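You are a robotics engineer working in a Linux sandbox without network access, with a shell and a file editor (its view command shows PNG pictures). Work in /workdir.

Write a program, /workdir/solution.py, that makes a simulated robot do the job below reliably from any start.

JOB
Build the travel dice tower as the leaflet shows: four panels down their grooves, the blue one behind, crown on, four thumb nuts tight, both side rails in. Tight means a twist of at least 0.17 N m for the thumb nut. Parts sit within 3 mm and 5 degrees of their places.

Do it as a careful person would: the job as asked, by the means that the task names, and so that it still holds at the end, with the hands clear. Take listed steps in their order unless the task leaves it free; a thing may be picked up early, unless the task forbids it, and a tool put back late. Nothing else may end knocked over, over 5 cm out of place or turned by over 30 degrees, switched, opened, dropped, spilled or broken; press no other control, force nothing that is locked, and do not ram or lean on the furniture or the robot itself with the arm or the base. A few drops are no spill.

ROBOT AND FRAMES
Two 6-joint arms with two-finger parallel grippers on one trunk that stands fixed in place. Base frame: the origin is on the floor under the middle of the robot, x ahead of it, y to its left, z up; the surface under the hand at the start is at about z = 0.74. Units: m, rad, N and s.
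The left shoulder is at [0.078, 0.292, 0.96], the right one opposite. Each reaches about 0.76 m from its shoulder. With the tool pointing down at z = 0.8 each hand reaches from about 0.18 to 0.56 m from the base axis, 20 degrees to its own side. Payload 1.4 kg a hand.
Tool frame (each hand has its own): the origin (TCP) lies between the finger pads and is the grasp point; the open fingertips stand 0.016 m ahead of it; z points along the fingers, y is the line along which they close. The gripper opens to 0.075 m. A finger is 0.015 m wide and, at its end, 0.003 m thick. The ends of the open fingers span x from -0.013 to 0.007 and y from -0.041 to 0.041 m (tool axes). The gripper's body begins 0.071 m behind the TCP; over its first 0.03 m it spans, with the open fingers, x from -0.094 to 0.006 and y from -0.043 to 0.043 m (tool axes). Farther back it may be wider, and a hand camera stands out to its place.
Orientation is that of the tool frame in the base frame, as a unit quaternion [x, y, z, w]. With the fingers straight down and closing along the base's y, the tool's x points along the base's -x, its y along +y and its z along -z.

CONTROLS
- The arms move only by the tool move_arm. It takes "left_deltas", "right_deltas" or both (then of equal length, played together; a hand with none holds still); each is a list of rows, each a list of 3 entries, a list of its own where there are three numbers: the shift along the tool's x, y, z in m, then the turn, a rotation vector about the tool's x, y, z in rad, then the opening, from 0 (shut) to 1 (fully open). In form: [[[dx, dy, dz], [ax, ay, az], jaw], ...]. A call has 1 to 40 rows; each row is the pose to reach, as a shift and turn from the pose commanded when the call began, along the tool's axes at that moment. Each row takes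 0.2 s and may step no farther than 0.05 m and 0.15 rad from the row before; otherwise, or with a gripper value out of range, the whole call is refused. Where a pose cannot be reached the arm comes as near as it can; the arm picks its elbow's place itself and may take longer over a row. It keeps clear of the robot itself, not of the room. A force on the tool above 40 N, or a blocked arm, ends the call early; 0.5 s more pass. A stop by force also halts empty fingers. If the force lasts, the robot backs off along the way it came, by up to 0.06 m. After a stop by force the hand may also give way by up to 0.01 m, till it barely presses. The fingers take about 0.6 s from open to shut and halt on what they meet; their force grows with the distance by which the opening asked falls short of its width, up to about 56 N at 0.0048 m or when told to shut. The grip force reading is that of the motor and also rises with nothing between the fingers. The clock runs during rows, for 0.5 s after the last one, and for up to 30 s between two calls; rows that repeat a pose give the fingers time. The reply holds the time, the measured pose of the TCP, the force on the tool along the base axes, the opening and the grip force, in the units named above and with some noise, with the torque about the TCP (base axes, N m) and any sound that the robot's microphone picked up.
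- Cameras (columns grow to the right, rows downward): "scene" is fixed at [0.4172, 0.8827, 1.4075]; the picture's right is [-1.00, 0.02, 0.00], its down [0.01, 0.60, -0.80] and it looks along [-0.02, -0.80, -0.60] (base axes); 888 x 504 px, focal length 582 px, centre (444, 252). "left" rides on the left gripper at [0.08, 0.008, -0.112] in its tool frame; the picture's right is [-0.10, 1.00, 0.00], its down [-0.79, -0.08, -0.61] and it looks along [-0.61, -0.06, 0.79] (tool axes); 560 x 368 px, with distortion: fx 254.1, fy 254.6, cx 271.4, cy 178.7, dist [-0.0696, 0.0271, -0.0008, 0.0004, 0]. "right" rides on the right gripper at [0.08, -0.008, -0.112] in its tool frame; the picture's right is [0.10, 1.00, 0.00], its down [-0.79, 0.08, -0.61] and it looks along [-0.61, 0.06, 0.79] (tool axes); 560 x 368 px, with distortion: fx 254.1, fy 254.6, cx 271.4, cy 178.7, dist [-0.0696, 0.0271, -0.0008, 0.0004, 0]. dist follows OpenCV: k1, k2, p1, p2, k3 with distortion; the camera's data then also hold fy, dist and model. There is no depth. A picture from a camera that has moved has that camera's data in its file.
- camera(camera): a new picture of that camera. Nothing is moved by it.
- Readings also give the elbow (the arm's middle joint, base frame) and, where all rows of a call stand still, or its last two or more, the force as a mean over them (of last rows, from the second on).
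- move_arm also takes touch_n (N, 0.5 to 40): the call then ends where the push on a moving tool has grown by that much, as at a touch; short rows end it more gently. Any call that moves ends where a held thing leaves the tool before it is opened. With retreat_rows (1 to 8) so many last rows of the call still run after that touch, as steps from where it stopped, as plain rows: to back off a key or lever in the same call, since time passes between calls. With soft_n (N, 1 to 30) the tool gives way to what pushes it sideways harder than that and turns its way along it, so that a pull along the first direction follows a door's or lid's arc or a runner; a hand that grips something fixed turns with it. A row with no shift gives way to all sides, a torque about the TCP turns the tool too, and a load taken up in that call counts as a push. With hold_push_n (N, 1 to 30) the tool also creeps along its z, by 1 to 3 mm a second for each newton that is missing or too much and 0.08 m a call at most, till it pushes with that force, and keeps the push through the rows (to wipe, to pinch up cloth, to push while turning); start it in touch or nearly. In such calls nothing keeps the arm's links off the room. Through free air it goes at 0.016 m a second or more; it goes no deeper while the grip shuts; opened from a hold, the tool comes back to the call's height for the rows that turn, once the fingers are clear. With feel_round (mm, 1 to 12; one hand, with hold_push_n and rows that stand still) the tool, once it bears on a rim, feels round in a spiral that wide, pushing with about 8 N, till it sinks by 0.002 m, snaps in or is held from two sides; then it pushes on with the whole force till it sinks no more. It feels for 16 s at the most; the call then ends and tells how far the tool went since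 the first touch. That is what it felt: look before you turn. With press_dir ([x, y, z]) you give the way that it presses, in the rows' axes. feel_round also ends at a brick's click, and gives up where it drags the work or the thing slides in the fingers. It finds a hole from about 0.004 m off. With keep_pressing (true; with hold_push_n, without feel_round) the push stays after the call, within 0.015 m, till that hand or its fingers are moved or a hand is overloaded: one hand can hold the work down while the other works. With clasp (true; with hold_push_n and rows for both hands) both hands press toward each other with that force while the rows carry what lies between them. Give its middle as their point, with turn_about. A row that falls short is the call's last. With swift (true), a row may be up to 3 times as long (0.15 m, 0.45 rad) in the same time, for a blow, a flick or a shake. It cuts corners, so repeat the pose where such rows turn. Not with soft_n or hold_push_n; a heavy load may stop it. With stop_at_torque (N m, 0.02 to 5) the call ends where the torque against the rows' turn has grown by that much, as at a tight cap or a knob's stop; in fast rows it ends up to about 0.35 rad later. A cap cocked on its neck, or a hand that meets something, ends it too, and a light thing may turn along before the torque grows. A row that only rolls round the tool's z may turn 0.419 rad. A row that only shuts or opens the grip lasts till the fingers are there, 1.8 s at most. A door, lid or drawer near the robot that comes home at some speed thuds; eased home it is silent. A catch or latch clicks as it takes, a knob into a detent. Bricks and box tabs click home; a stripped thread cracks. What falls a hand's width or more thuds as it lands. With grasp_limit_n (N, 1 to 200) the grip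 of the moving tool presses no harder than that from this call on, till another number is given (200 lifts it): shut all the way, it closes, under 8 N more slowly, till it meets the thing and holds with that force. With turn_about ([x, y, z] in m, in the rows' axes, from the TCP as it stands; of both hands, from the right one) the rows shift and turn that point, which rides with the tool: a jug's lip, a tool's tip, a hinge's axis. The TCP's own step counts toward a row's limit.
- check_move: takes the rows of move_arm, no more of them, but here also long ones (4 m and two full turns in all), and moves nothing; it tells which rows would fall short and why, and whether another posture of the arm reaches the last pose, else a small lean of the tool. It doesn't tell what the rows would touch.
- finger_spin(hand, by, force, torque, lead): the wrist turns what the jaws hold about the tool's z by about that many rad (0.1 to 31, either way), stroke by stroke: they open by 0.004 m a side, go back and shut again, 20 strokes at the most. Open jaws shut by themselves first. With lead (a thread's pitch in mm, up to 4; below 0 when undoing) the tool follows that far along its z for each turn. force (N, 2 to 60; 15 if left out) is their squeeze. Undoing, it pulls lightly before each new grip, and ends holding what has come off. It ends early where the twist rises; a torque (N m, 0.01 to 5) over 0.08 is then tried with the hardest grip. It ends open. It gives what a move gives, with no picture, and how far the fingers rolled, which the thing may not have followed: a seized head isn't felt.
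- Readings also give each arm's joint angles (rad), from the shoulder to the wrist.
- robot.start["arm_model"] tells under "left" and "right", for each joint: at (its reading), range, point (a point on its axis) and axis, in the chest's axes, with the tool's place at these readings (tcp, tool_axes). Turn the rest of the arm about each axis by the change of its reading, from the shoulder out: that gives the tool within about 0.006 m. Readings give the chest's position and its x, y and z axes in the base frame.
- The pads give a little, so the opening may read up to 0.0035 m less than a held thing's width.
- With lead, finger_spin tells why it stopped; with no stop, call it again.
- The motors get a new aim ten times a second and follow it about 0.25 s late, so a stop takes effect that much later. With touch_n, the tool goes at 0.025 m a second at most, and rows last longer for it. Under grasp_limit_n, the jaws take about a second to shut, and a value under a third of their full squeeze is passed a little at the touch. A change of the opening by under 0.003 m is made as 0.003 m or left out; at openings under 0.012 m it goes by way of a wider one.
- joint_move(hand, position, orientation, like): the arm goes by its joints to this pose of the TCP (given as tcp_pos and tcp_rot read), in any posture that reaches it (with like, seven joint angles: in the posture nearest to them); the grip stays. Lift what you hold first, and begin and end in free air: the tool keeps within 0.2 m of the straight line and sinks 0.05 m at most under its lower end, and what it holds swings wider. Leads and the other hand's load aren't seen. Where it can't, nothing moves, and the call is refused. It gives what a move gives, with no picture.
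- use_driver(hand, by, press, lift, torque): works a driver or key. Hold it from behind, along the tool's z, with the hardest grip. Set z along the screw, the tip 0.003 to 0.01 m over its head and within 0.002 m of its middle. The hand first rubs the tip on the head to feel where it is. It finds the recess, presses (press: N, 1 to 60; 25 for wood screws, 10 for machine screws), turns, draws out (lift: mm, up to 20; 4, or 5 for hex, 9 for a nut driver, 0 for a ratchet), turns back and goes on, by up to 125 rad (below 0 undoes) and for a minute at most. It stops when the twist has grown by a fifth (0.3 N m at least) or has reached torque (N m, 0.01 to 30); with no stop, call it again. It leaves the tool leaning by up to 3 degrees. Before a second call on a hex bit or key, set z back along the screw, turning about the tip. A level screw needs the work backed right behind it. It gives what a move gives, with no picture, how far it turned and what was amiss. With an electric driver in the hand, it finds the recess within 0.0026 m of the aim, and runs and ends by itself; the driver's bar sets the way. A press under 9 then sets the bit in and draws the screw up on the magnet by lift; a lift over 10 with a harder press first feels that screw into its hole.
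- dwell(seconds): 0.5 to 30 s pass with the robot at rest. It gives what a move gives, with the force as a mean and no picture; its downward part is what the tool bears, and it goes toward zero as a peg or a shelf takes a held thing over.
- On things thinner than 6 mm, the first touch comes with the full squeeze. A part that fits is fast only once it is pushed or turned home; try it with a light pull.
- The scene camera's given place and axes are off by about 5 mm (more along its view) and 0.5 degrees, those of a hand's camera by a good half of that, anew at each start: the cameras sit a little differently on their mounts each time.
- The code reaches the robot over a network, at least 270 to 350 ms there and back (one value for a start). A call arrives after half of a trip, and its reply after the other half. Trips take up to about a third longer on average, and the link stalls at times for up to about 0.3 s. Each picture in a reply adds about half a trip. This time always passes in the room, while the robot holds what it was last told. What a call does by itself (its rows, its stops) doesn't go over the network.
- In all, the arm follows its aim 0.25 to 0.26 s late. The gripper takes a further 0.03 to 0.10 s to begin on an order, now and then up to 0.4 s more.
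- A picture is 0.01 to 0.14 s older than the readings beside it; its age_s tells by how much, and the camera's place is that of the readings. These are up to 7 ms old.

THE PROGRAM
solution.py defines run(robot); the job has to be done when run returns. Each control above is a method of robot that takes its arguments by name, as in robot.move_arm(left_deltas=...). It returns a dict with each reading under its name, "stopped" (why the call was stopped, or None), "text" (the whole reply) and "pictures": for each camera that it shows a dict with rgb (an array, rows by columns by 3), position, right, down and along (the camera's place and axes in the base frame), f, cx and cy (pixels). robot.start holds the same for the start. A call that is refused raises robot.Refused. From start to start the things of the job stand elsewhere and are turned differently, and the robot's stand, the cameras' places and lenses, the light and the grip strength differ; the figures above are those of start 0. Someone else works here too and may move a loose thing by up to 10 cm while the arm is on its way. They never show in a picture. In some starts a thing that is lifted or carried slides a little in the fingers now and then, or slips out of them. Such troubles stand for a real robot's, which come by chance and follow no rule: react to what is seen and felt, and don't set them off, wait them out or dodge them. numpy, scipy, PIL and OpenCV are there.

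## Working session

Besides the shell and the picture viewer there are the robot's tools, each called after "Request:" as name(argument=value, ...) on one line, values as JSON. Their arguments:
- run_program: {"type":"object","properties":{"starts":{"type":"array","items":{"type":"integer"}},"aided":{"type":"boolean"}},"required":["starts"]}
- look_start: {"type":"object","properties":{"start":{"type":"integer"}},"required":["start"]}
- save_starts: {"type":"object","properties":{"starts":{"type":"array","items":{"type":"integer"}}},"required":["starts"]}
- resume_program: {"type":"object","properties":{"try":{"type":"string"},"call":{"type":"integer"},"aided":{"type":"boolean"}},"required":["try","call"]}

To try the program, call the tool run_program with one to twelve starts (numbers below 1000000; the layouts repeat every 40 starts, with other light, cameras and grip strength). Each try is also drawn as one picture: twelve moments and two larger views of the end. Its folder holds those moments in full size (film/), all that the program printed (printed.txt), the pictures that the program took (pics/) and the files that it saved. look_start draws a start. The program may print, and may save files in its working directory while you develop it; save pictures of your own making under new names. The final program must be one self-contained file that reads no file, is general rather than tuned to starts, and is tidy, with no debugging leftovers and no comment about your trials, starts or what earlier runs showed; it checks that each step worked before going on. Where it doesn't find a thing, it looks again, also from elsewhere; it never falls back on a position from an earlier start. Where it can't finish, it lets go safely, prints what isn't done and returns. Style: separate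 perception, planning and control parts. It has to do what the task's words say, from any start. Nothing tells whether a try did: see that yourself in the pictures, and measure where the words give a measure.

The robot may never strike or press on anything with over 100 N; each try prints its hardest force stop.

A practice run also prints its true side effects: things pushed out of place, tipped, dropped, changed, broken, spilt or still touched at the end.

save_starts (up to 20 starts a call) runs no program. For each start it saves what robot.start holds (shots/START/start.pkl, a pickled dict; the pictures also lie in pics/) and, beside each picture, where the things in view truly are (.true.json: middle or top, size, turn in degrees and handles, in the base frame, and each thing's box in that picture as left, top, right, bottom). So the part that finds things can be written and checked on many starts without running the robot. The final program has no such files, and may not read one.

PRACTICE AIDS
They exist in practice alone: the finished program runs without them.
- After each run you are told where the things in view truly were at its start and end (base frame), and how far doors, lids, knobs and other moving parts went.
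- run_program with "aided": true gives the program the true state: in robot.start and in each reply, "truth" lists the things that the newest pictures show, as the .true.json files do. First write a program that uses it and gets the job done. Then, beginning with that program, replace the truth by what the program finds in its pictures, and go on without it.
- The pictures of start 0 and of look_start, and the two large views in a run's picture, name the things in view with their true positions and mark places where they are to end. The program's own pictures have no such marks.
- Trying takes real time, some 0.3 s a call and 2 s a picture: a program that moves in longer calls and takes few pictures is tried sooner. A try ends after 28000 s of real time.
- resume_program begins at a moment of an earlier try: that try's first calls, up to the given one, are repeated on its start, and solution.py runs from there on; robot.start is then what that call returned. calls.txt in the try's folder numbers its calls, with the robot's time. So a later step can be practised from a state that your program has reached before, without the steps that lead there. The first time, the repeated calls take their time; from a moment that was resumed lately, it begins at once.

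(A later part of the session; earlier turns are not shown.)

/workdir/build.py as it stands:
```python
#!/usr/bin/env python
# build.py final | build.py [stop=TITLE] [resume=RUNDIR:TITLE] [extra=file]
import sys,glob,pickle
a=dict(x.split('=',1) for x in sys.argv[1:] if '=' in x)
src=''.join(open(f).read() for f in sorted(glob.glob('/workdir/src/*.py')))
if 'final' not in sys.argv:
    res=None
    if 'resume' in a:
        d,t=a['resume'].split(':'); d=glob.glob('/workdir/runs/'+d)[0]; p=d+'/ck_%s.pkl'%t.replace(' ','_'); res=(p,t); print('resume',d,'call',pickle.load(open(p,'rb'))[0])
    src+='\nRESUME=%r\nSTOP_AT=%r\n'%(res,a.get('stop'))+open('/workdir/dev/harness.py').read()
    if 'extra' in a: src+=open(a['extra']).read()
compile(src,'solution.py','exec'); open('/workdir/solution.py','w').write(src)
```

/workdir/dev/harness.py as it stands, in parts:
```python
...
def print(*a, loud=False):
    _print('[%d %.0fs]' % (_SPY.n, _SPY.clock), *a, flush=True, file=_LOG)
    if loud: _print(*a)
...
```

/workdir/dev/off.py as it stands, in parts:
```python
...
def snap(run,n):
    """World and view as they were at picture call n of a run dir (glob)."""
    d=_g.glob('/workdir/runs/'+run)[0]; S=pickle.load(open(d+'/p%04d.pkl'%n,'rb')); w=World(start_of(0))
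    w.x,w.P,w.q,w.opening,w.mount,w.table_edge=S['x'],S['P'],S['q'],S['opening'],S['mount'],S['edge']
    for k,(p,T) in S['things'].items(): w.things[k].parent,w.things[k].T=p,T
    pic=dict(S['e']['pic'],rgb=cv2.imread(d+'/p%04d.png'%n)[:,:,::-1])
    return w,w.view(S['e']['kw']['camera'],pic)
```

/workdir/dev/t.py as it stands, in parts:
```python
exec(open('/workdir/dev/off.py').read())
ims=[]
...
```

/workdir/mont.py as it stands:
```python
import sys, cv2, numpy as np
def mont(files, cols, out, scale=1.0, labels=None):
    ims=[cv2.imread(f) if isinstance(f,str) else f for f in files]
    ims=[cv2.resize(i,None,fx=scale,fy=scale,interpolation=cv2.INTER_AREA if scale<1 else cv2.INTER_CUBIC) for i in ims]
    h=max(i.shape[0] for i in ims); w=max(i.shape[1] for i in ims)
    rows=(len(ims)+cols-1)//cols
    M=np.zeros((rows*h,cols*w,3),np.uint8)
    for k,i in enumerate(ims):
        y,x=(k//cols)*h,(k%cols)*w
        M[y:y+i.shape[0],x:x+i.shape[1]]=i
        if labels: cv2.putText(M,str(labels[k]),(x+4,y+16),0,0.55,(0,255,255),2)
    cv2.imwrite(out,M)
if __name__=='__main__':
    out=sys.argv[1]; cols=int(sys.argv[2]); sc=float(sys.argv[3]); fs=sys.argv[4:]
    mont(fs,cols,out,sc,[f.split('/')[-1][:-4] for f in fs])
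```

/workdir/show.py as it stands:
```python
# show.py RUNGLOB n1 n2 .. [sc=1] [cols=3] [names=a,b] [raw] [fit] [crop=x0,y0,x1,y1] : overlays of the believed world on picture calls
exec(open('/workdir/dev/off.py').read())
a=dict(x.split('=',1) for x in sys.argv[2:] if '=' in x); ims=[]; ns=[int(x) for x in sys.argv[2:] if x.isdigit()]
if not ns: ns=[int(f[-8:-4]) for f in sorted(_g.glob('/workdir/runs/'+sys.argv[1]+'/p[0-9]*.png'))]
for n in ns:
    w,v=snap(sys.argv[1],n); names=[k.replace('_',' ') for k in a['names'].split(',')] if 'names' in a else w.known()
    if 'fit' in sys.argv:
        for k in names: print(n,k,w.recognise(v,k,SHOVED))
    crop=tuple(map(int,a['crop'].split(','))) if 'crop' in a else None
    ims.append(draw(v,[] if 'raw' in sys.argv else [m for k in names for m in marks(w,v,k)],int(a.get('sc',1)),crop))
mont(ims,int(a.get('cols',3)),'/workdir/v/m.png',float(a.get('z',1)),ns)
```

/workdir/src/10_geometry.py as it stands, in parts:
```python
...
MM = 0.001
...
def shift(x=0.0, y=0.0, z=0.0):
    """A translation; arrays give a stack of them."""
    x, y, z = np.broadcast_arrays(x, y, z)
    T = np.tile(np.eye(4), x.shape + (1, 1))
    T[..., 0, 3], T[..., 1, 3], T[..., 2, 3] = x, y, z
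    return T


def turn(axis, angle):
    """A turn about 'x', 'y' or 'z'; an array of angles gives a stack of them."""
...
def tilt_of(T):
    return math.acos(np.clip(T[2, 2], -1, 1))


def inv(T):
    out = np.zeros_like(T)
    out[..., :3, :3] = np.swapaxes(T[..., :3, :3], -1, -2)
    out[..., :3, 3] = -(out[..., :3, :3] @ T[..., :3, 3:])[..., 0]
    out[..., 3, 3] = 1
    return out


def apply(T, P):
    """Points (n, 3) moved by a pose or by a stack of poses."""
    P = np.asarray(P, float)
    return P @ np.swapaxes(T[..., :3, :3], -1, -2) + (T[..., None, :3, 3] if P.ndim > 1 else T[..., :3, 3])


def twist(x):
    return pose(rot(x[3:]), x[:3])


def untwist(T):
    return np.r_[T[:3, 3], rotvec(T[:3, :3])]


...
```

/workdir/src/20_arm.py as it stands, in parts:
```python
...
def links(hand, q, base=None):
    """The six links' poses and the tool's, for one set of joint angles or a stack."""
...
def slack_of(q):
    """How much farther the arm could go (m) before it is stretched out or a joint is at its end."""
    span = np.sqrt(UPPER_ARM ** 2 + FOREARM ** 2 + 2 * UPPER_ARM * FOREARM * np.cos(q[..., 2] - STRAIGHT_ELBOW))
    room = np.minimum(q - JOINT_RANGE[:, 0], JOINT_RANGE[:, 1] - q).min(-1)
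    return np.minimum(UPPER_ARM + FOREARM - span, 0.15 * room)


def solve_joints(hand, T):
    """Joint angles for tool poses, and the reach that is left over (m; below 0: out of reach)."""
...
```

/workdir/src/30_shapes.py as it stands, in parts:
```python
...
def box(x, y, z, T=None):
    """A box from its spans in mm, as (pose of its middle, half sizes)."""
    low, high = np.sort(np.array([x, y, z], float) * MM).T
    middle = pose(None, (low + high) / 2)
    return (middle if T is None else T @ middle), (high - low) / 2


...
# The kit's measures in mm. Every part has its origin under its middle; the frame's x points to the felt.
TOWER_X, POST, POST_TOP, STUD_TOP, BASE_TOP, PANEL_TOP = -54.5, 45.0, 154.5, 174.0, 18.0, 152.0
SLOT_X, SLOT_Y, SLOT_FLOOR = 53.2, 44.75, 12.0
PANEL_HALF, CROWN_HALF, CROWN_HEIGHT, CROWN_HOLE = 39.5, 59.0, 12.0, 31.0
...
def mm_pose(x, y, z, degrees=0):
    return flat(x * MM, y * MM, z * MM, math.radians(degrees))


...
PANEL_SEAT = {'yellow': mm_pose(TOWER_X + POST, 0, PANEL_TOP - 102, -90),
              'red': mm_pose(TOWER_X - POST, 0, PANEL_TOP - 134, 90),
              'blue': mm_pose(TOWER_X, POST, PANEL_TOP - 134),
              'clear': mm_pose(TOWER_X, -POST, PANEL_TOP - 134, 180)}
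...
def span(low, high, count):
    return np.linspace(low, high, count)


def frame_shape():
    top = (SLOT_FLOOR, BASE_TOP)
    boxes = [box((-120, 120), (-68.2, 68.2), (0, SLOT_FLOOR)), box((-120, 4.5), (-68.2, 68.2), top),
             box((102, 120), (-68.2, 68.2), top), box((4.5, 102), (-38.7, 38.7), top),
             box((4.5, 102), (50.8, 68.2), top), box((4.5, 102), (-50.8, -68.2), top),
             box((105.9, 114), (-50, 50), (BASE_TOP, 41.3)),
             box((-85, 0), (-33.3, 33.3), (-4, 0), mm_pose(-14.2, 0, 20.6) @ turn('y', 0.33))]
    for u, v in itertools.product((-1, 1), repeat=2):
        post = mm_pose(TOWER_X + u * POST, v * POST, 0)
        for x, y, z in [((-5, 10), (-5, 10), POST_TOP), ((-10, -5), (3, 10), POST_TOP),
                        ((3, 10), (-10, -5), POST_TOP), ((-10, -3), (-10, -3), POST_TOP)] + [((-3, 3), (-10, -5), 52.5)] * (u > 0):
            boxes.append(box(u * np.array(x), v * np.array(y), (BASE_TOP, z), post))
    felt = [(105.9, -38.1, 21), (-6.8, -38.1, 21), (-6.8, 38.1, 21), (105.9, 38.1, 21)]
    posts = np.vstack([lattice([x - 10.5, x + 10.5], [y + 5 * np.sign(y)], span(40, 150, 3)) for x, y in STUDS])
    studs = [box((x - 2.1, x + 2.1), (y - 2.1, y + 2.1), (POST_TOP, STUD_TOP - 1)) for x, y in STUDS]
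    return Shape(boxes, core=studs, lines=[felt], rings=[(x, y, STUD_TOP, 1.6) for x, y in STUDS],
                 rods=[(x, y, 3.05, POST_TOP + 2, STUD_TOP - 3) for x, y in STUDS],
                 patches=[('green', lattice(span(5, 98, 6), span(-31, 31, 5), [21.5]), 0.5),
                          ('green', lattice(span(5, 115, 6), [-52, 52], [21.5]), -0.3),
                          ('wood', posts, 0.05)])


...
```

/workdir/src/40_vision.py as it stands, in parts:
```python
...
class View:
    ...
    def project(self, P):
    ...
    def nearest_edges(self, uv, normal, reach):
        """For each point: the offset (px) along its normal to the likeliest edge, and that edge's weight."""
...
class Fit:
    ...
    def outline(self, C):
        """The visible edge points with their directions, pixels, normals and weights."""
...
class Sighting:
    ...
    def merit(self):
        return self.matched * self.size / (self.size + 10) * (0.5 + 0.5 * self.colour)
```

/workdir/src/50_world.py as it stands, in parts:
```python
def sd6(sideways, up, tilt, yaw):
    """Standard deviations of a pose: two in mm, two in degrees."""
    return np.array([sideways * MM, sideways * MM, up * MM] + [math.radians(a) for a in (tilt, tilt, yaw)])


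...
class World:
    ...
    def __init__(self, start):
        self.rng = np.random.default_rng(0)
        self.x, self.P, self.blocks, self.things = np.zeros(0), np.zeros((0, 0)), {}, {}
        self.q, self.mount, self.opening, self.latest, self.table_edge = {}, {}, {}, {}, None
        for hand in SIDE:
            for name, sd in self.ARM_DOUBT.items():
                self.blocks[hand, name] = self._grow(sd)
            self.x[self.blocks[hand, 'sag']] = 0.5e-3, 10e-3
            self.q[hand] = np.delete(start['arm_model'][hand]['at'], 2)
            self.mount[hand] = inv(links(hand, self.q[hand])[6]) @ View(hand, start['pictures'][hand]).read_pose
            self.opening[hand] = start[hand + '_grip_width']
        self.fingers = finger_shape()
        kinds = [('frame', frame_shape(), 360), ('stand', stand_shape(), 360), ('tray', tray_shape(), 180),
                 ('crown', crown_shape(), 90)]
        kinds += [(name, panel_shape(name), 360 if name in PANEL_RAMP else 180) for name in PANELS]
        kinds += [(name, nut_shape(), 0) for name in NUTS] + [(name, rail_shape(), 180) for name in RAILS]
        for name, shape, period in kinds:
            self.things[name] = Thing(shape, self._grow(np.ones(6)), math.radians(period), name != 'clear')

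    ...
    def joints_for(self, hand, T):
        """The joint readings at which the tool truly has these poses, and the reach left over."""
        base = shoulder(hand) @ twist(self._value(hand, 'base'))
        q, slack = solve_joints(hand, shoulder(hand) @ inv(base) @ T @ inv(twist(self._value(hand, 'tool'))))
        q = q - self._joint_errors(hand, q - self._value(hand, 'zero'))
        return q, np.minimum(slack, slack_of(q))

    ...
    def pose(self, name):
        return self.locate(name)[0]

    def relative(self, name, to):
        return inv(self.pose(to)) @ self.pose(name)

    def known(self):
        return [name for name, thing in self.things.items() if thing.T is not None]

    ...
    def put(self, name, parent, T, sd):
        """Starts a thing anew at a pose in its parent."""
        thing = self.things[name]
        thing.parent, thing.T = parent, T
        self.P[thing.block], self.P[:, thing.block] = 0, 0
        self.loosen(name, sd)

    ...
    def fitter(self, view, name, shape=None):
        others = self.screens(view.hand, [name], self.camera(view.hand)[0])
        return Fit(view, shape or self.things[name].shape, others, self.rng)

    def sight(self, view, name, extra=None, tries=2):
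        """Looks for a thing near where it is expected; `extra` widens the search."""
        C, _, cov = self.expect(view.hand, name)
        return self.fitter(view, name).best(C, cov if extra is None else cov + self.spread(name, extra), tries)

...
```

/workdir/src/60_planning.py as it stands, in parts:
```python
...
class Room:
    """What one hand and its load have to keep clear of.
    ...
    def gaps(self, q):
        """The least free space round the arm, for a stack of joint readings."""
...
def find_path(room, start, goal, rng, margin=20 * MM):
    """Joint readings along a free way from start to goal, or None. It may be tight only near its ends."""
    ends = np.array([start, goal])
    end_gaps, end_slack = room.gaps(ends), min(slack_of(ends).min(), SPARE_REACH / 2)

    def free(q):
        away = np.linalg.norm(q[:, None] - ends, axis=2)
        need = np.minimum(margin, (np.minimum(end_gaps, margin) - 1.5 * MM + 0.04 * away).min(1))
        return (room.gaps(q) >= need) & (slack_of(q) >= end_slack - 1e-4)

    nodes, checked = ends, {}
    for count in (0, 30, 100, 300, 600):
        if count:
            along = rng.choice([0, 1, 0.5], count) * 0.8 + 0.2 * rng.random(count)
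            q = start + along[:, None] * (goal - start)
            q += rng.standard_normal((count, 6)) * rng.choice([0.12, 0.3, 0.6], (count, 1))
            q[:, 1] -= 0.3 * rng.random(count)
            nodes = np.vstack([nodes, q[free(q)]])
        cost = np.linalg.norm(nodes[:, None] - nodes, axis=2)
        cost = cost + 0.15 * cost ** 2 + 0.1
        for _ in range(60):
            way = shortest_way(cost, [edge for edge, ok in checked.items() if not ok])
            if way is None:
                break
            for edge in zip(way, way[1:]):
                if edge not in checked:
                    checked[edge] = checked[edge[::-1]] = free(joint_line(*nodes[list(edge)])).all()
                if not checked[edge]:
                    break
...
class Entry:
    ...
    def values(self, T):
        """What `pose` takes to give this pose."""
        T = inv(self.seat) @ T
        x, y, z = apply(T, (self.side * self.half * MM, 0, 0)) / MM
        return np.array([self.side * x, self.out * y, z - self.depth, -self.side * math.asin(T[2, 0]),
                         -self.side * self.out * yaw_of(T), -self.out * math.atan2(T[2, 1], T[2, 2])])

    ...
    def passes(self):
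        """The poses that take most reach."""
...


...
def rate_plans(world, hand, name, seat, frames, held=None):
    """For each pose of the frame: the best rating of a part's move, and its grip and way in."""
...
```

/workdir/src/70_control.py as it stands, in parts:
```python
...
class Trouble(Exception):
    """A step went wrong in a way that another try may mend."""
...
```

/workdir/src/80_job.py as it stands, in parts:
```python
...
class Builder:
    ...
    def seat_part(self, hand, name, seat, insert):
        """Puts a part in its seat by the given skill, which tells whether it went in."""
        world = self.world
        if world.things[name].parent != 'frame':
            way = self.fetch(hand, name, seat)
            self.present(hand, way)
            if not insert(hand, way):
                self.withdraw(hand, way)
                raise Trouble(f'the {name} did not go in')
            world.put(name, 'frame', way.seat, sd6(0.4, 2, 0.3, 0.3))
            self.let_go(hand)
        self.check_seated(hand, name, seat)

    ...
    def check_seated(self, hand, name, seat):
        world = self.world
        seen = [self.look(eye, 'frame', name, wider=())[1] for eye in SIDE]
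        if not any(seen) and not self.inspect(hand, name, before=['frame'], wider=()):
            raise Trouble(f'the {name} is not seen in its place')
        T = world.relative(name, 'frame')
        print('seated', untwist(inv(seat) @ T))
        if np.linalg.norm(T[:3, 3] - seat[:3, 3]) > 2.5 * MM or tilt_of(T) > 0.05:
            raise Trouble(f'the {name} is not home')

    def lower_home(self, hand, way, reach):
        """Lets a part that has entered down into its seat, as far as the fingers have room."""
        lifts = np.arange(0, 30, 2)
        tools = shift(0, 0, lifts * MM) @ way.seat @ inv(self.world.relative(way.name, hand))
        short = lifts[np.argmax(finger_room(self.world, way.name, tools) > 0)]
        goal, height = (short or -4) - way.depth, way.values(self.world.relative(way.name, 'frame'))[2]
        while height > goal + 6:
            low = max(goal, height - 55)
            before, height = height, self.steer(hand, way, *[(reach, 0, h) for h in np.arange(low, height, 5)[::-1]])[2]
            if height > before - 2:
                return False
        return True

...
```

View /workdir/v/m.png

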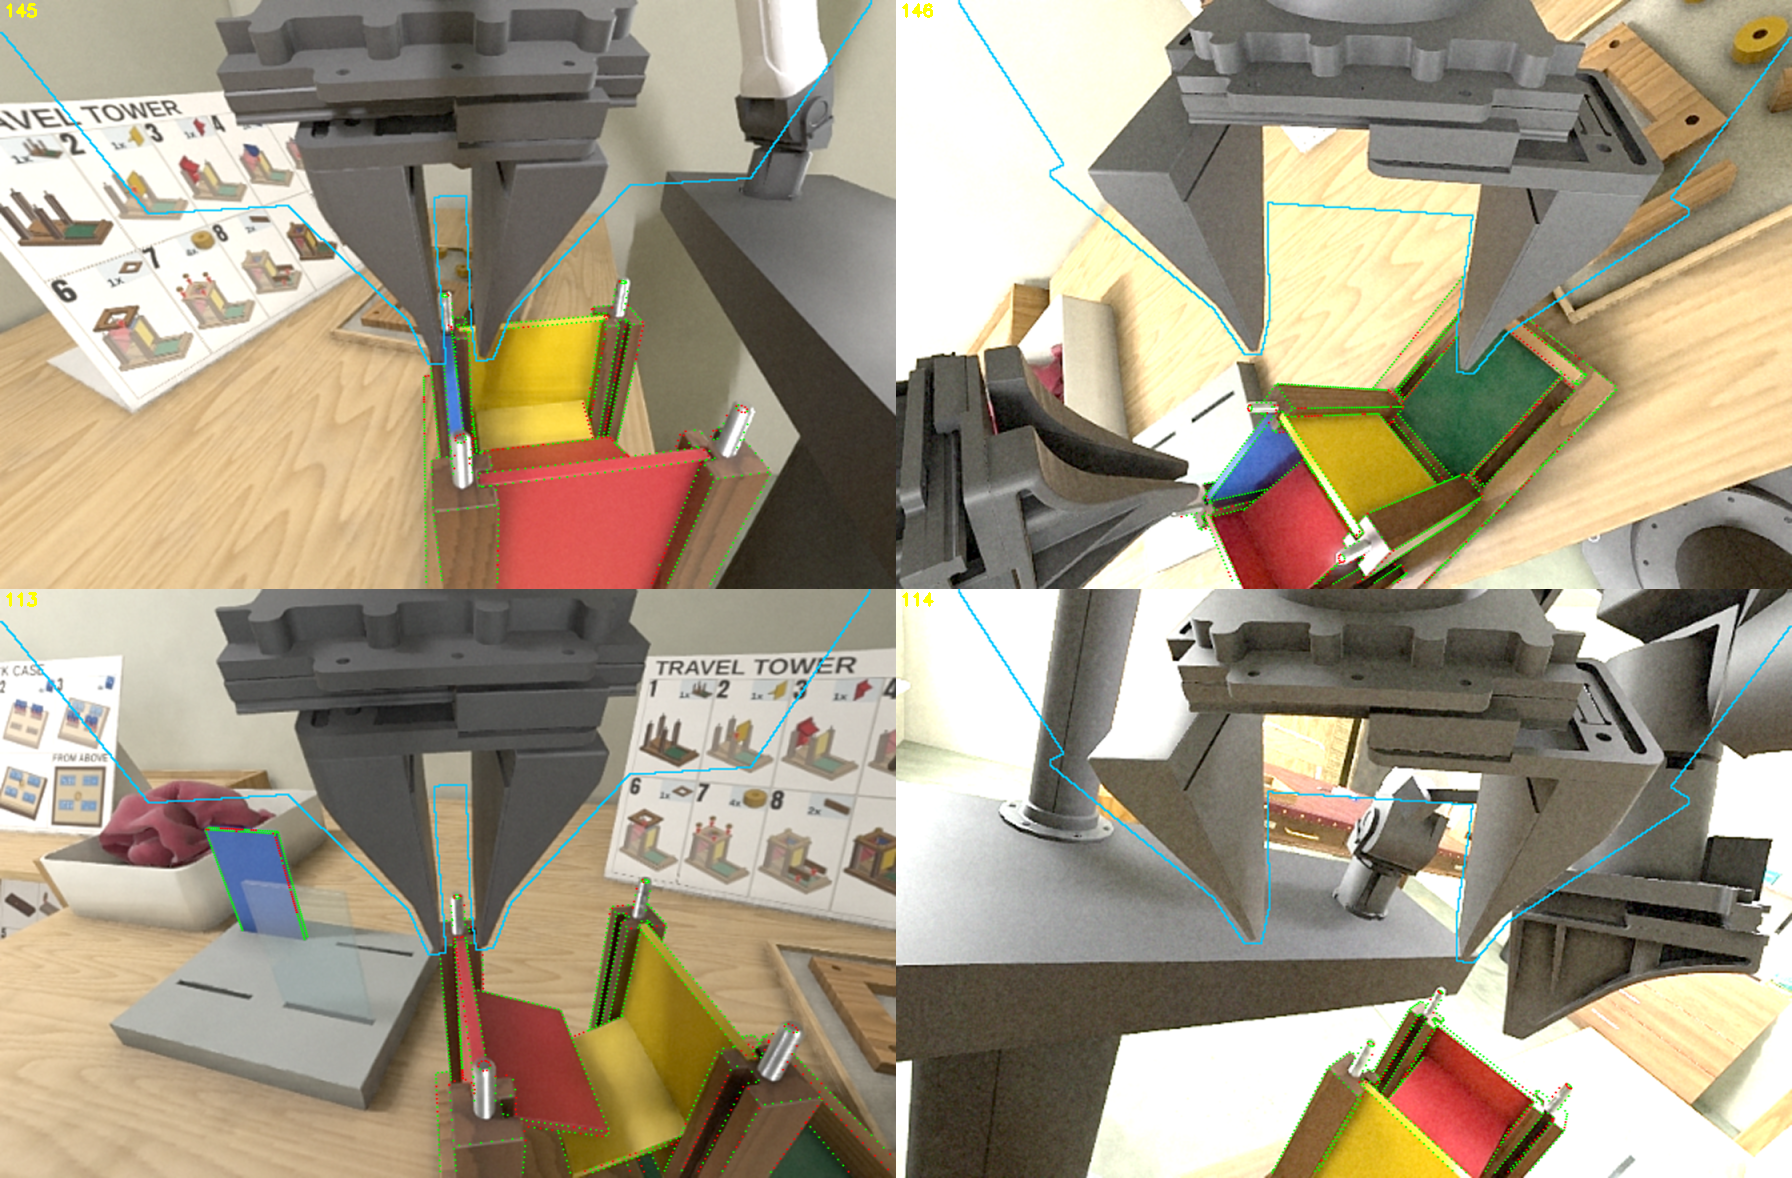

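```bash
cd /workdir; python show.py 012_start0 141 142 113 114 sc=5 cols=2 z=0.7 raw crop=130,0,380,200
```

```text
(no output)
```

View /workdir/v/m.png

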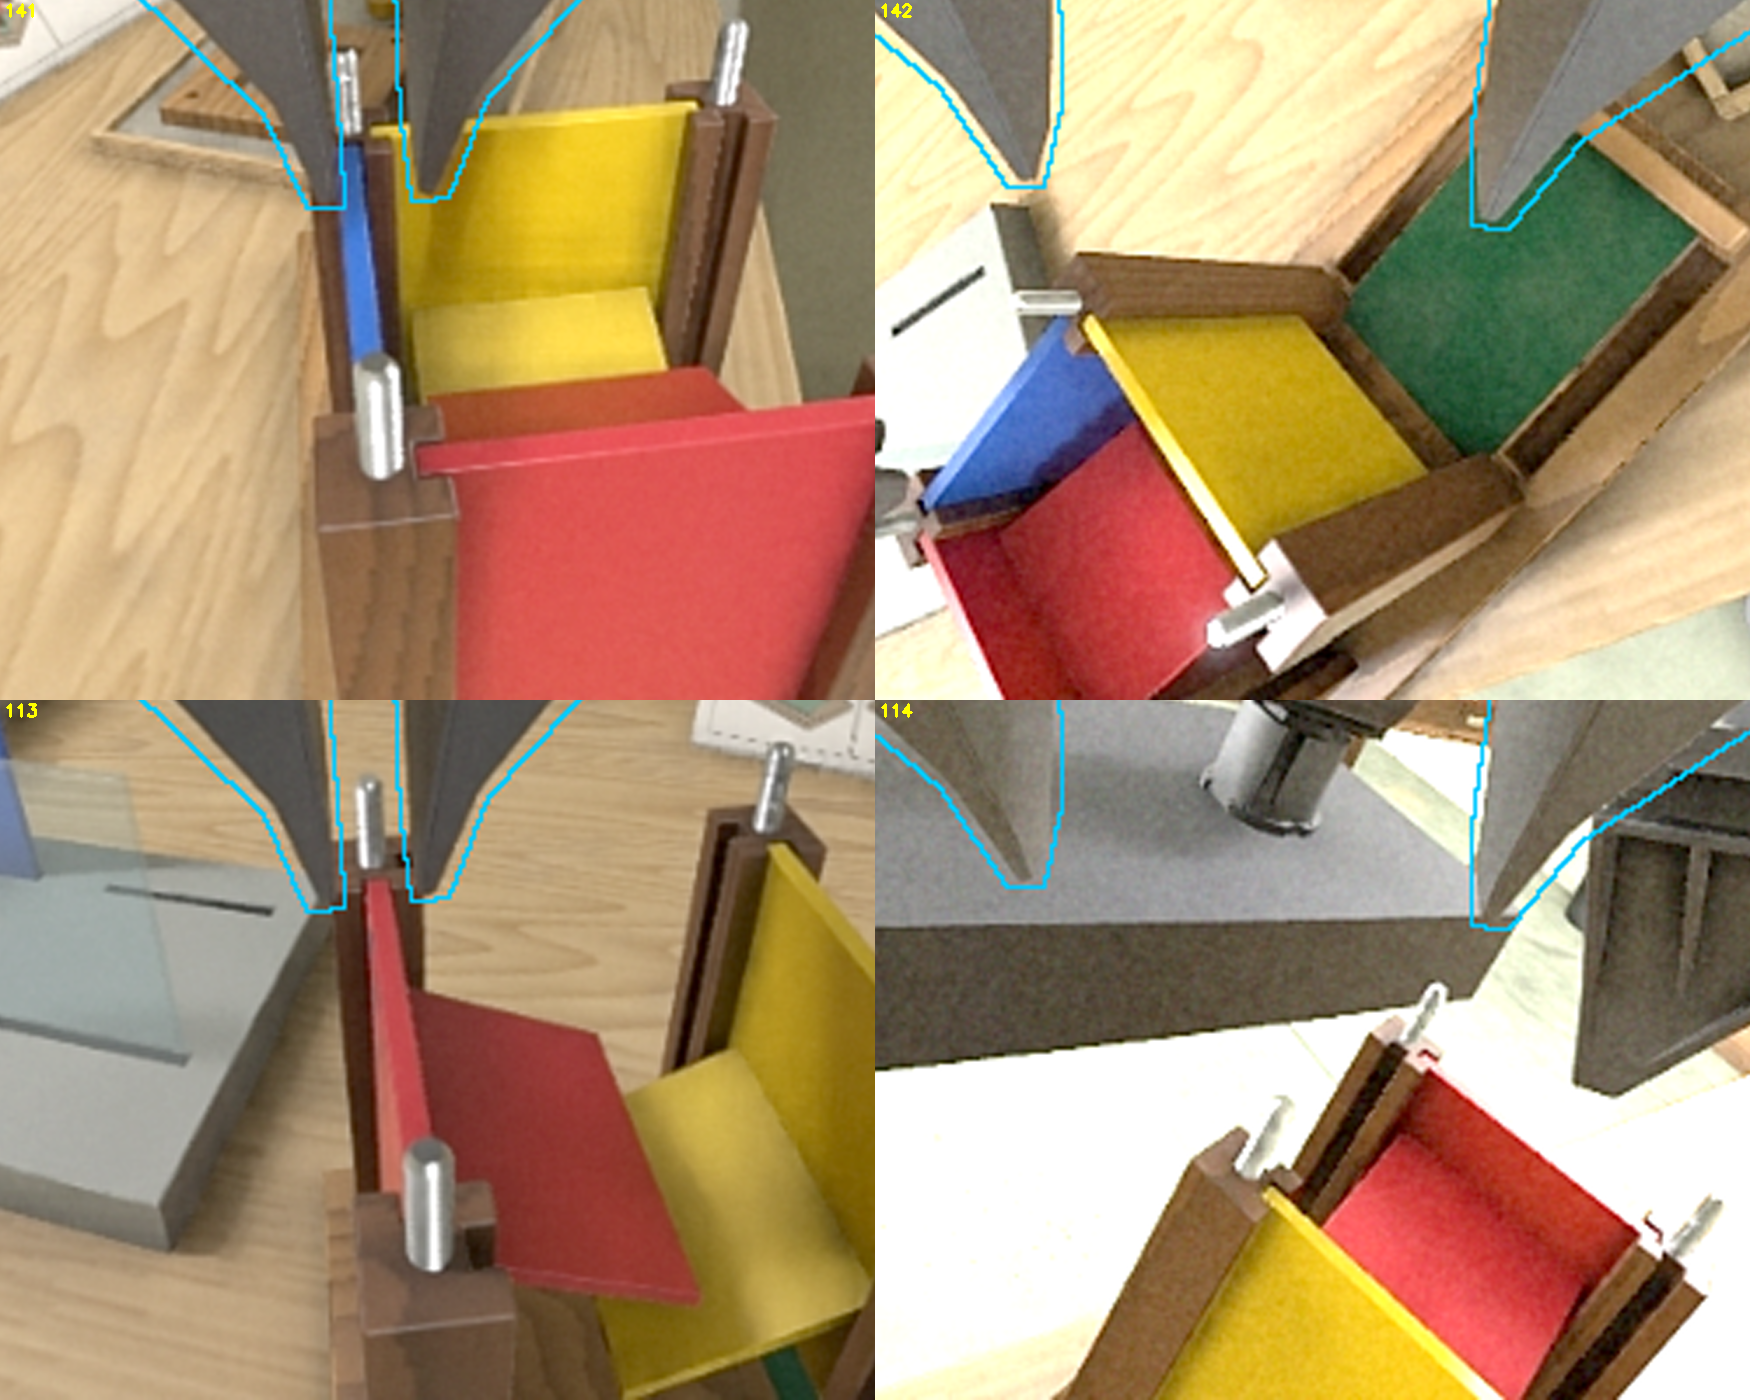

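```bash
cd /workdir; cat > dev/dims.py <<'E'
# refit the coordinates of a shape's edges from many pictures: dims.py NAME RUNGLOB..
exec(open('/workdir/dev/off.py').read())
name=sys.argv[1].replace('_',' '); keys={}; data=[]
for g in sys.argv[2:]:
  for d in sorted(_g.glob('/workdir/runs/'+g)):
    for f in sorted(_g.glob(d+'/p[0-9]*.png')):
        w,v=snap(os.path.basename(d),int(f[-8:-4]))
        if name not in w.known(): continue
        s=w.sight(v,name)
        if s is None or s.merit()<0.55 or s.size<(300 if name=='frame' else 60): continue
        data.append((w.fitter(v,name),v,s.C))
print(len(data),'pictures')
def key(ax,val):
    return keys.setdefault((ax,round((abs(val) if ax==1 else val)*1000,1)),len(keys))
pre=[]
for f,v,C in data:
    P,D,uv,n,sh=f.outline(C); K=np.full((len(P),3),-1)
    for i in range(len(P)):
        if np.abs(D[i]).max()>0.9999:
            for ax in range(3):
                if abs(D[i,ax])<0.01: K[i,ax]=key(ax,P[i,ax])
    pre.append([v,C,P,n,sh,K])
x=np.zeros(len(keys)+1)
for it,reach in enumerate((4,4,3,3,2,2,2)):
    A=np.eye(len(x))/0.0015**2; b=-A@x; cnt=np.zeros(len(x))
    for e in pre:
        v,C,P0,n,sh,K=e; sg=np.ones_like(P0); sg[:,1]=np.sign(P0[:,1]); P=P0+x[K]*sg
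        Pc=apply(C,P); uv=v.project(Pc); off,wt=v.nearest_edges(uv,n,reach)
        G=np.column_stack([((v.project(Pc+1e-5*C[:3,k])-uv)*n).sum(1) for k in range(3)])/1e-5
        J=np.hstack([G,np.cross(P,G)]); B=np.zeros((len(P),len(x)))
        for ax in range(3): np.add.at(B,(np.arange(len(P)),K[:,ax]),G[:,ax]*sg[:,ax])
        B[:,-1]=0; y=np.zeros(6)
        for _ in range(4):
            W=sh*wt/(1+((off-J@y)/(0.25*reach+0.1))**2)**2; H=J.T@(J*W[:,None])+np.eye(6)*1e3; y=np.linalg.solve(H,J.T@(W*off))
        e[1]=C@twist(y); r=off-J@y; BJ=B.T@(J*W[:,None])
        A+=(B.T@(B*W[:,None])-BJ@np.linalg.solve(H,BJ.T))*0.1; b+=B.T@(W*r)*0.1; cnt+=(B!=0).T@W
    x+=np.linalg.solve(A,b); x[-1]=0
for (ax,val),i in sorted(keys.items()):
    if cnt[i]>len(data)*1.0: print('xyz'[ax],val,'-> %.2f'%(val+x[i]*1e3),'n',int(cnt[i]))
E
time python dev/dims.py frame '012_*' '011_*'
```

```text
bash:  4167 Killed                     python dev/dims.py frame '012_*' '011_*'

real	3m1.352s
user	1m9.266s
sys	0m38.342s
```

```bash
cd /workdir; free -m; python - <<'E'
s=open('dev/dims.py').read()
s=s.replace("data.append((w.fitter(v,name),v,s.C))","v.cache={}; v.rgb=None; data.append((w.fitter(v,name),v,s.C))")
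open('dev/dims.py','w').write(s)
E
time python dev/dims.py frame '012_*' '011_start0'
```

```text
               total        used        free      shared  buff/cache   available
Mem:            3984         244        3839          13          49        3740
Swap:              0           0           0
174 pictures
x -120.0 -> -119.65 n 1479
x -109.5 -> -109.16 n 5657
x -102.5 -> -102.47 n 3147
x -96.5 -> -96.41 n 2342
x -95.9 -> -95.17 n 181
x -94.6 -> -94.58 n 528
x -94.5 -> -94.81 n 1037
x -89.5 -> -89.78 n 13156
x -19.5 -> -19.01 n 9171
x -14.5 -> -14.59 n 777
x -14.2 -> -14.14 n 641
x -12.5 -> -12.33 n 1527
x -6.8 -> -6.69 n 1209
x -6.5 -> -6.22 n 1941
x 0.5 -> 0.54 n 7531
x 4.5 -> 4.60 n 455
x 102.0 -> 101.25 n 355
x 105.9 -> 105.09 n 3007
x 114.0 -> 114.85 n 2382
x 120.0 -> 120.61 n 924
y 35.0 -> 35.38 n 18677
y 38.1 -> 38.07 n 2564
y 38.7 -> 39.69 n 3654
y 40.0 -> 39.87 n 1284
y 42.0 -> 42.17 n 5184
y 48.0 -> 48.12 n 6957
y 50.0 -> 49.71 n 478
y 50.8 -> 50.71 n 3947
y 55.0 -> 54.82 n 14151
y 68.2 -> 68.12 n 7702
z 0.0 -> 1.56 n 2692
z 12.0 -> 13.84 n 2033
z 18.0 -> 18.64 n 16036
z 20.6 -> 19.95 n 641
z 21.0 -> 20.57 n 3746
z 41.3 -> 41.84 n 3653
z 44.4 -> 45.63 n 181
z 48.1 -> 47.03 n 528
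z 154.5 -> 154.42 n 7558
z 174.0 -> 174.35 n 373
real	1m46.381s
user	1m50.816s
sys	0m1.789s
```

```bash
cd /workdir; sed -n '/fit the yellow/,$p' runs/012_start11/log.txt | cut -c1-200 | head -40;  cat dev/ed.py
```

```text
[42 123s] ===== fit the yellow
[44 128s]   see l stand True (0.82 n102 c1.0 s2) moved 0.1 0.0 0.4s
[44 128s]   see l yellow True (0.64 n221 c0.6 s24) moved 1.4 0.8 0.2s
[48 136s] gripped yellow 0.0041 [ 0.0007  0.0009 -0.     -0.0019 -0.0017  0.0011]
[50 138s]   see l yellow True (0.81 n191 c1.0 s1) moved 0.8 0.6 0.2s
[51 142s] fit the yellow: the left arm has no free way
[54 156s]   see r frame True (0.70 n931 c1.0 s21) moved 0.2 0.0 0.5s
[54 156s]   see r yellow True (0.84 n123 c1.0 s47) moved 10.8 3.2 0.1s
[55 156s]   see l frame True (0.78 n541 c1.0 s7) moved 0.1 0.0 0.4s
[55 156s]   see l yellow True (0.76 n197 c1.0 s11) moved 1.4 0.5 0.2s
[55 156s] watch [38.3482 20.4591  8.294   0.0476  0.1694 -0.0011] doubt 0.39
[57 160s]   see r frame True (0.72 n1002 c1.0 s7) moved 0.1 0.0 0.1s
[57 160s]   see r yellow True (0.88 n170 c1.0 s7) moved 2.1 0.3 0.2s
[58 160s]   see l frame True (0.79 n595 c1.0 s10) moved 0.1 0.0 0.4s
[58 160s]   see l yellow True (0.75 n198 c1.0 s2) moved 0.1 0.0 0.0s
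[58 160s] watch [35.6222 -0.352   5.1053  0.0866  0.169   0.0053] doubt 0.34
[62 170s] steer [38.5  -2.   -4.    0.1   0.16] -> [34.4185 -2.0861 -5.0869  0.1092  0.153   0.003 ] [0.8, -1.1, 0.1]
[63 174s] steer [43.5   0.   -4.    0.1   0.08] -> [38.7392 -0.2055 -5.1668  0.1133  0.083   0.005 ] [0.8, -0.8, 1.0]
[64 179s] steer [ 40.   0. -16.   0.   0.] -> [ 38.4066  -1.0717 -14.7367   0.0112  -0.0016   0.0012] [1.7, -3.4, 0.9]
[65 182s] steer [ 39.5      0.     -69.7367] -> [ 36.8197  -0.0849 -64.6994   0.0112  -0.0033  -0.0048] [0.3, -0.6, 1.4]
[66 185s] steer [  39.5    0.  -108.5] -> [  36.5416    1.4841 -103.1704    0.0112    0.001    -0.0078] [3.1, -3.0, 3.6]
[69 188s]   see l frame True (0.76 n997 c1.0 s5) moved 0.0 0.0 0.4s
[69 188s]   see l yellow True (0.67 n160 c0.9 s3) moved 2.5 0.2 0.1s
[70 188s]   see r frame True (0.72 n745 c1.0 s9) moved 0.0 0.0 0.1s
[70 188s]   see r yellow True (0.88 n87 c1.0 s2) moved 0.2 0.1 0.0s
[70 188s] seated [-0.0003  0.      0.0024  0.002   0.0002  0.0024]
[70 188s] ===== fit the red
[72 194s]   see l stand True (0.92 n162 c1.0 s2) moved 0.1 0.0 0.4s
[72 194s]   see l red True (0.86 n242 c1.0 s39) moved 0.8 1.1 0.2s
[77 204s] gripped red 0.004 [ 0.      0.0003 -0.0001 -0.0073  0.0039 -0.0035]
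[79 206s]   see l red True (0.73 n224 c0.7 s9) moved 4.3 0.6 0.2s
[82 216s]   see r frame True (0.72 n1214 c1.0 s15) moved 0.1 0.1 0.5s
[82 216s]   see r red True (0.73 n296 c1.0 s8) moved 2.3 0.5 0.2s
[83 216s]   see l frame True (0.86 n308 c1.0 s20) moved 0.0 0.0 0.3s
[83 216s]   see l red True (0.80 n225 c0.9 s5) moved 0.2 0.1 0.0s
[83 216s] watch [29.253  21.4611  7.0935  0.1085  0.1699 -0.0014] doubt 0.40
[85 220s]   see r frame True (0.73 n1212 c1.0 s5) moved 0.0 0.0 0.1s
[85 220s]   see r red True (0.77 n299 c1.0 s4) moved 0.8 0.2 0.3s
[86 220s]   see l frame True (0.87 n322 c1.0 s8) moved 0.0 0.0 0.4s
[86 220s]   see l red True (0.82 n227 c0.9 s10) moved 0.2 0.1 0.0s
def sub(f,a,b):
    f='/workdir/src/'+[x for x in __import__('os').listdir('/workdir/src') if x.startswith(str(f))][0] if isinstance(f,int) else f
    s=open(f).read(); assert s.count(a)==1,(f,a,s.count(a)); open(f,'w').write(s.replace(a,b))
def cut(f,a,b,new):
    """replace from a up to (not including) b"""
    f='/workdir/src/'+[x for x in __import__('os').listdir('/workdir/src') if x.startswith(str(f))][0] if isinstance(f,int) else f
    s=open(f).read(); assert s.count(a)==1,(f,a,s.count(a)); i=s.index(a); j=len(s) if b is None else s.index(b,i+1); open(f,'w').write(s[:i]+new+s[j:])
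```

```bash
cd /workdir; cat > /tmp/a.py <<'E'
exec(open('/workdir/dev/off.py').read())
w,v=snap('012_start11',50); hand='left'; name='yellow'
frame=w.pose('frame')[None]
way=rate_plans(w,hand,name,PANEL_SEAT[name],frame,inv(w.relative(name,hand)))[1][0][1]
q=w.joints_for(hand,np.array([w.pose('frame')@T@inv(w.relative(name,hand)) for T in way.passes()]))[0]
room=Room(w,hand)
print(w.q[hand],q[1],room.gaps(np.array([w.q[hand],q[1]])),slack_of(np.array([w.q[hand],q[1]])))
for k in range(6):
    t=time.time(); p=find_path(room,w.q[hand],q[1],w.rng); print(None if p is None else len(p),time.time()-t)
T=w.pose(hand)
for up in np.arange(0,0.14,0.02):
    qq,s=w.joints_for(hand,(shift(0,0,up)@T)[None]); print(up,s,room.gaps(qq))
E
python /tmp/a.py
```

```text
[ 0.042 -0.092  2.315  0.933  1.88   1.577] [1.033 0.384 1.255 1.234 1.871 0.78 ] [ 0.012 -0.017] [0.072 0.045]
3 0.13880419731140137
4 0.19948148727416992
3 0.14481210708618164
None 1.9338867664337158
3 0.13074994087219238
4 0.13370728492736816
0.0 [0.07] [0.012]
0.02 [0.07] [0.032]
0.04 [0.064] [0.036]
0.06 [0.052] [0.036]
0.08 [0.04] [0.036]
0.1 [0.028] [0.036]
0.12 [0.016] [0.043]
0.14 [0.004] [0.057]
```

```bash
cd /workdir; python - <<'E'
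from dev.ed import *
sub(60,"""    nodes, checked = ends, {}
""","""    raised = solve_joints(room.hand, shift(0, 0, span(0.03, 0.15, 5))[:, None] @ links(room.hand, ends)[6])[0].reshape(-1, 6)
    nodes, checked = np.vstack([ends, raised[free(raised)]]), {}
""")
sub(60,"for _ in range(60):","for _ in range(40 + count // 2):")
sub(30,"-54.5, 45.0, 154.5, 174.0, 18.0, 152.0","-54.4, 45.0, 152.3, 172.5, 16.5, 152.0")
sub(30,"53.2, 44.75, 12.0","53.0, 45.1, 10.0")
cut(30,"    boxes = [box((-120, 120), (-68.2","    for u, v in itertools.product((-1, 1), repeat=2):","""    boxes = [box((-120, 120), (-68.1, 68.1), (0, SLOT_FLOOR)), box((-120, 4.5), (-68.1, 68.1), top),
             box((101.5, 120), (-68.1, 68.1), top), box((4.5, 101.5), (-39.6, 39.6), top),
             box((4.5, 101.5), (50.7, 68.1), top), box((4.5, 101.5), (-50.7, -68.1), top),
             box((105.1, 114.8), (-49.8, 49.8), (BASE_TOP, 39.8)),
             box((-85, 0), (-33.3, 33.3), (-4, 0), mm_pose(-14.2, 0, 18.0) @ turn('y', 0.33))]
""")
sub(30,"[((-3, 3), (-10, -5), 52.5)]","[((-3, 3), (-10, -5), 50)]")
sub(30,"felt = [(105.9, -38.1, 21), (-6.8, -38.1, 21), (-6.8, 38.1, 21), (105.9, 38.1, 21)]","felt = [(105.1, -38.1, 18.5), (-6.8, -38.1, 18.5), (-6.8, 38.1, 18.5), (105.1, 38.1, 18.5)]")
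sub(30,"span(-31, 31, 5), [21.5])","span(-31, 31, 5), [19])")
sub(30,"[-52, 52], [21.5])","[-52, 52], [19])")
sub(80,"world.put(name, 'frame', way.seat, sd6(0.4, 2, 0.3, 0.3))","world.put(name, 'frame', way.seat, sd6(0.5, 0.6, 0.3, 0.3))")
sub(80,"""        T = world.relative(name, 'frame')
        print('seated', untwist(inv(seat) @ T))
        if np.linalg.norm(T[:3, 3] - seat[:3, 3]) > 2.5 * MM or tilt_of(T) > 0.05:
            raise Trouble(f'the {name} is not home')
""","""        T = world.relative(name, 'frame')
        print('seated', untwist(inv(seat) @ T))
""")
sub(80,"""        goal, height = (short or -4) - way.depth, way.values(self.world.relative(way.name, 'frame'))[2]
        while height > goal + 6:
""","""        goal, height = (short or -5) - way.depth, way.values(self.world.relative(way.name, 'frame'))[2]
        while height > short + 3 - way.depth:
""")
sub(80,"""            if height > before - 2:
                return False
""","""            if height > before - 2:
                return height < short + 5 - way.depth
""")
E
python build.py; python /tmp/a.py | head -7
```

```text
[ 0.042 -0.092  2.315  0.933  1.88   1.577] [1.034 0.382 1.266 1.225 1.871 0.78 ] [ 0.012 -0.017] [0.072 0.047]
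4 0.2775700092315674
4 0.15483570098876953
4 0.1770322322845459
4 0.25733256340026855
4 0.16176939010620117
4 0.18795204162597656
```

Request:
run_program(starts=[0,11,33,12], aided=true)

```text
start 0: the program ran to its end; ended at 391 s after 165 calls; force stops 0; side effects: none; picture: runs/013_start0/film.png
truly, at the start (base frame, m): tower frame middle [0.443, 0.12, 0.827], turned -27.0 degrees; short yellow panel middle [0.378, 0.462, 0.798], turned -92.0 degrees; clear panel middle [0.399, 0.346, 0.815], turned -92.0 degrees; blue panel middle [0.488, 0.459, 0.815], turned -92.0 degrees; tall red panel middle [0.459, 0.344, 0.814], turned -92.0 degrees; square crown middle [0.489, -0.121, 0.752], turned -95.0 degrees; side rail middle [0.398, -0.239, 0.761], turned 59.0 degrees; side rail middle [0.399, -0.102, 0.761], turned -95.0 degrees; thumb nut middle [0.526, -0.232, 0.753], turned 72.0 degrees; thumb nut middle [0.515, -0.279, 0.753], turned -95.0 degrees; thumb nut middle [0.462, -0.218, 0.753], turned -95.0 degrees; thumb nut middle [0.466, -0.288, 0.753], turned 173.0 degrees; fittings tray middle [0.463, -0.171, 0.746], turned -95.0 degrees; panel stand middle [0.431, 0.403, 0.753], turned -92.0 degrees
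truly, at the end (base frame, m): tower frame middle [0.349, 0.112, 0.827], turned -72.0 degrees; short yellow panel middle [0.339, 0.144, 0.841], turned -162.0 degrees; clear panel middle [0.29, 0.15, 0.825], turned 108.0 degrees; blue panel middle [0.376, 0.177, 0.825], turned 108.0 degrees; tall red panel middle [0.326, 0.184, 0.825], turned 17.0 degrees; square crown middle [0.489, -0.121, 0.752], turned -95.0 degrees; side rail middle [0.398, -0.239, 0.761], turned 59.0 degrees; side rail middle [0.399, -0.102, 0.761], turned -95.0 degrees; thumb nut middle [0.526, -0.232, 0.753], turned 72.0 degrees; thumb nut middle [0.515, -0.279, 0.753], turned -95.0 degrees; thumb nut middle [0.462, -0.218, 0.753], turned -95.0 degrees; thumb nut middle [0.466, -0.288, 0.753], turned 173.0 degrees; fittings tray middle [0.463, -0.171, 0.746], turned -95.0 degrees; travel tower leaflet middle [0.753, -0.116, 0.873], turned -104.0 degrees; panel stand middle [0.431, 0.403, 0.753], turned -92.0 degrees
fit the crown: the crown is not where it was
fit the crown: the crown is not where it was
fit the crown: the crown is not where it was
fit the crown: the crown is not where it was
NOT DONE fit the crown

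start 11: the program ran to its end; ended at 487 s after 221 calls; force stops 0; side effects: none; picture: runs/013_start11/film.png
truly, at the start (base frame, m): tower frame middle [0.331, -0.025, 0.827], turned -159.0 degrees; short yellow panel middle [0.261, 0.297, 0.798], turned -91.0 degrees; clear panel middle [0.285, 0.181, 0.815], turned -91.0 degrees; blue panel middle [0.372, 0.296, 0.815], turned -91.0 degrees; tall red panel middle [0.345, 0.18, 0.814], turned -91.0 degrees; square crown middle [0.361, -0.26, 0.752], turned -85.0 degrees; side rail middle [0.28, -0.383, 0.761], turned -85.0 degrees; side rail middle [0.269, -0.258, 0.761], turned -85.0 degrees; thumb nut middle [0.409, -0.355, 0.753], turned -85.0 degrees; thumb nut middle [0.414, -0.411, 0.753], turned -85.0 degrees; thumb nut middle [0.351, -0.361, 0.753], turned -85.0 degrees; thumb nut middle [0.356, -0.416, 0.753], turned -85.0 degrees; fittings tray middle [0.344, -0.314, 0.746], turned -85.0 degrees; panel stand middle [0.316, 0.238, 0.753], turned -91.0 degrees; travel tower leaflet middle [0.596, -0.265, 0.873], turned -90.0 degrees
truly, at the end (base frame, m): tower frame middle [0.283, -0.02, 0.827], turned -93.0 degrees; short yellow panel middle [0.285, 0.014, 0.841], turned 177.0 degrees; clear panel middle [0.241, 0.037, 0.825], turned -93.0 degrees; blue panel middle [0.33, 0.033, 0.825], turned -93.0 degrees; tall red panel middle [0.287, 0.055, 0.825], turned -3.0 degrees; square crown middle [0.287, 0.035, 0.899], turned 177.0 degrees; side rail middle [0.236, -0.07, 0.766], turned 87.0 degrees; side rail middle [0.269, -0.258, 0.761], turned -85.0 degrees; thumb nut middle [0.409, -0.355, 0.753], turned -85.0 degrees; thumb nut middle [0.414, -0.411, 0.753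], turned -85.0 degrees; thumb nut middle [0.351, -0.361, 0.753], turned -85.0 degrees; thumb nut middle [0.356, -0.416, 0.753], turned -85.0 degrees; fittings tray middle [0.344, -0.314, 0.746], turned -85.0 degrees; panel stand middle [0.316, 0.238, 0.753], turned -91.0 degrees; travel tower leaflet middle [0.596, -0.265, 0.873], turned -90.0 degrees
fit the rail 1: the right hand does not get to its place
fit the rail 2: the rail 2 is not where it was
fit the rail 2: the rail 2 is not where it was
fit the rail 2: the rail 2 is not where it was
fit the rail 2: the rail 2 is not where it was
NOT DONE fit the rail 2

start 33: the program ran to its end; ended at 499 s after 186 calls; force stops 0; side effects: tower back is still touched; picture: runs/013_start33/film.png
truly, at the start (base frame, m): tower frame middle [0.536, 0.059, 0.827], turned 31.0 degrees; short yellow panel middle [0.428, 0.389, 0.798], turned -84.0 degrees; clear panel middle [0.465, 0.276, 0.815], turned -84.0 degrees; blue panel middle [0.538, 0.4, 0.815], turned -84.0 degrees; tall red panel middle [0.524, 0.282, 0.814], turned -84.0 degrees; square crown middle [0.554, -0.162, 0.752], turned -91.0 degrees; side rail middle [0.473, -0.289, 0.761], turned -91.0 degrees; side rail middle [0.475, -0.163, 0.761], turned -91.0 degrees; thumb nut middle [0.604, -0.275, 0.753], turned -91.0 degrees; thumb nut middle [0.603, -0.331, 0.753], turned -91.0 degrees; thumb nut middle [0.53, -0.263, 0.753], turned 175.0 degrees; thumb nut middle [0.548, -0.348, 0.753], turned -25.0 degrees; panel stand middle [0.489, 0.337, 0.753], turned -84.0 degrees; fittings tray middle [0.544, -0.227, 0.746], turned -91.0 degrees
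truly, at the end (base frame, m): tower frame middle [0.37, 0.075, 0.827], turned -89.0 degrees; short yellow panel middle [0.369, 0.11, 0.841], turned -179.0 degrees; clear panel middle [0.465, 0.276, 0.815], turned -84.0 degrees; blue panel middle [0.415, 0.13, 0.97], turned 91.0 degrees; tall red panel middle [0.369, 0.151, 0.825], turned 0.0 degrees; square crown middle [0.554, -0.162, 0.752], turned -91.0 degrees; side rail middle [0.473, -0.289, 0.761], turned -91.0 degrees; side rail middle [0.475, -0.163, 0.761], turned -91.0 degrees; thumb nut middle [0.604, -0.275, 0.753], turned -91.0 degrees; thumb nut middle [0.603, -0.331, 0.753], turned -91.0 degrees; thumb nut middle [0.53, -0.263, 0.753], turned 175.0 degrees; thumb nut middle [0.548, -0.348, 0.753], turned -25.0 degrees; fittings tray middle [0.544, -0.227, 0.746], turned -91.0 degrees; panel stand middle [0.489, 0.337, 0.753], turned -84.0 degrees
fit the blue: the blue did not go in
fit the blue: the blue did not go in
fit the blue: the blue did not go in
fit the blue: the blue did not go in
NOT DONE fit the blue

start 12: the program ran to its end; ended at 458 s after 192 calls; force stops 0; side effects: none; picture: runs/013_start12/film.png
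truly, at the start (base frame, m): tower frame middle [0.452, -0.024, 0.827], turned -89.0 degrees; short yellow panel middle [0.358, 0.329, 0.798], turned -101.0 degrees; clear panel middle [0.36, 0.21, 0.815], turned -101.0 degrees; blue panel middle [0.466, 0.308, 0.815], turned -101.0 degrees; tall red panel middle [0.419, 0.199, 0.814], turned -101.0 degrees; square crown middle [0.453, -0.272, 0.752], turned -88.0 degrees; side rail middle [0.365, -0.39, 0.761], turned -88.0 degrees; side rail middle [0.36, -0.265, 0.761], turned -88.0 degrees; thumb nut middle [0.495, -0.37, 0.753], turned -88.0 degrees; thumb nut middle [0.497, -0.426, 0.753], turned -88.0 degrees; thumb nut middle [0.437, -0.372, 0.753], turned -88.0 degrees; thumb nut middle [0.439, -0.428, 0.753], turned -88.0 degrees; fittings tray middle [0.432, -0.325, 0.746], turned -88.0 degrees; panel stand middle [0.401, 0.261, 0.753], turned -101.0 degrees; travel tower leaflet middle [0.708, -0.25, 0.873], turned -86.0 degrees
truly, at the end (base frame, m): tower frame middle [0.308, -0.038, 0.827], turned -89.0 degrees; short yellow panel middle [0.307, -0.004, 0.841], turned -179.0 degrees; clear panel middle [0.263, 0.016, 0.825], turned -89.0 degrees; tall red panel middle [0.307, 0.037, 0.825], turned 1.0 degrees; square crown middle [0.308, 0.017, 0.899], turned -179.0 degrees; side rail middle [0.364, -0.391, 0.761], turned -88.0 degrees; side rail middle [0.36, -0.265, 0.761], turned -88.0 degrees; fittings tray middle [0.432, -0.325, 0.746], turned -88.0 degrees; panel stand middle [0.401, 0.261, 0.753], turned -101.0 degrees; travel tower leaflet middle [0.708, -0.25, 0.873], turned -86.0 degrees
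fit the rail 1: the rail 1 is not where it was
fit the rail 1: the rail 1 is not where it was
fit the rail 1: the rail 1 is not where it was
fit the rail 1: the rail 1 is not where it was
NOT DONE fit the rail 1
```

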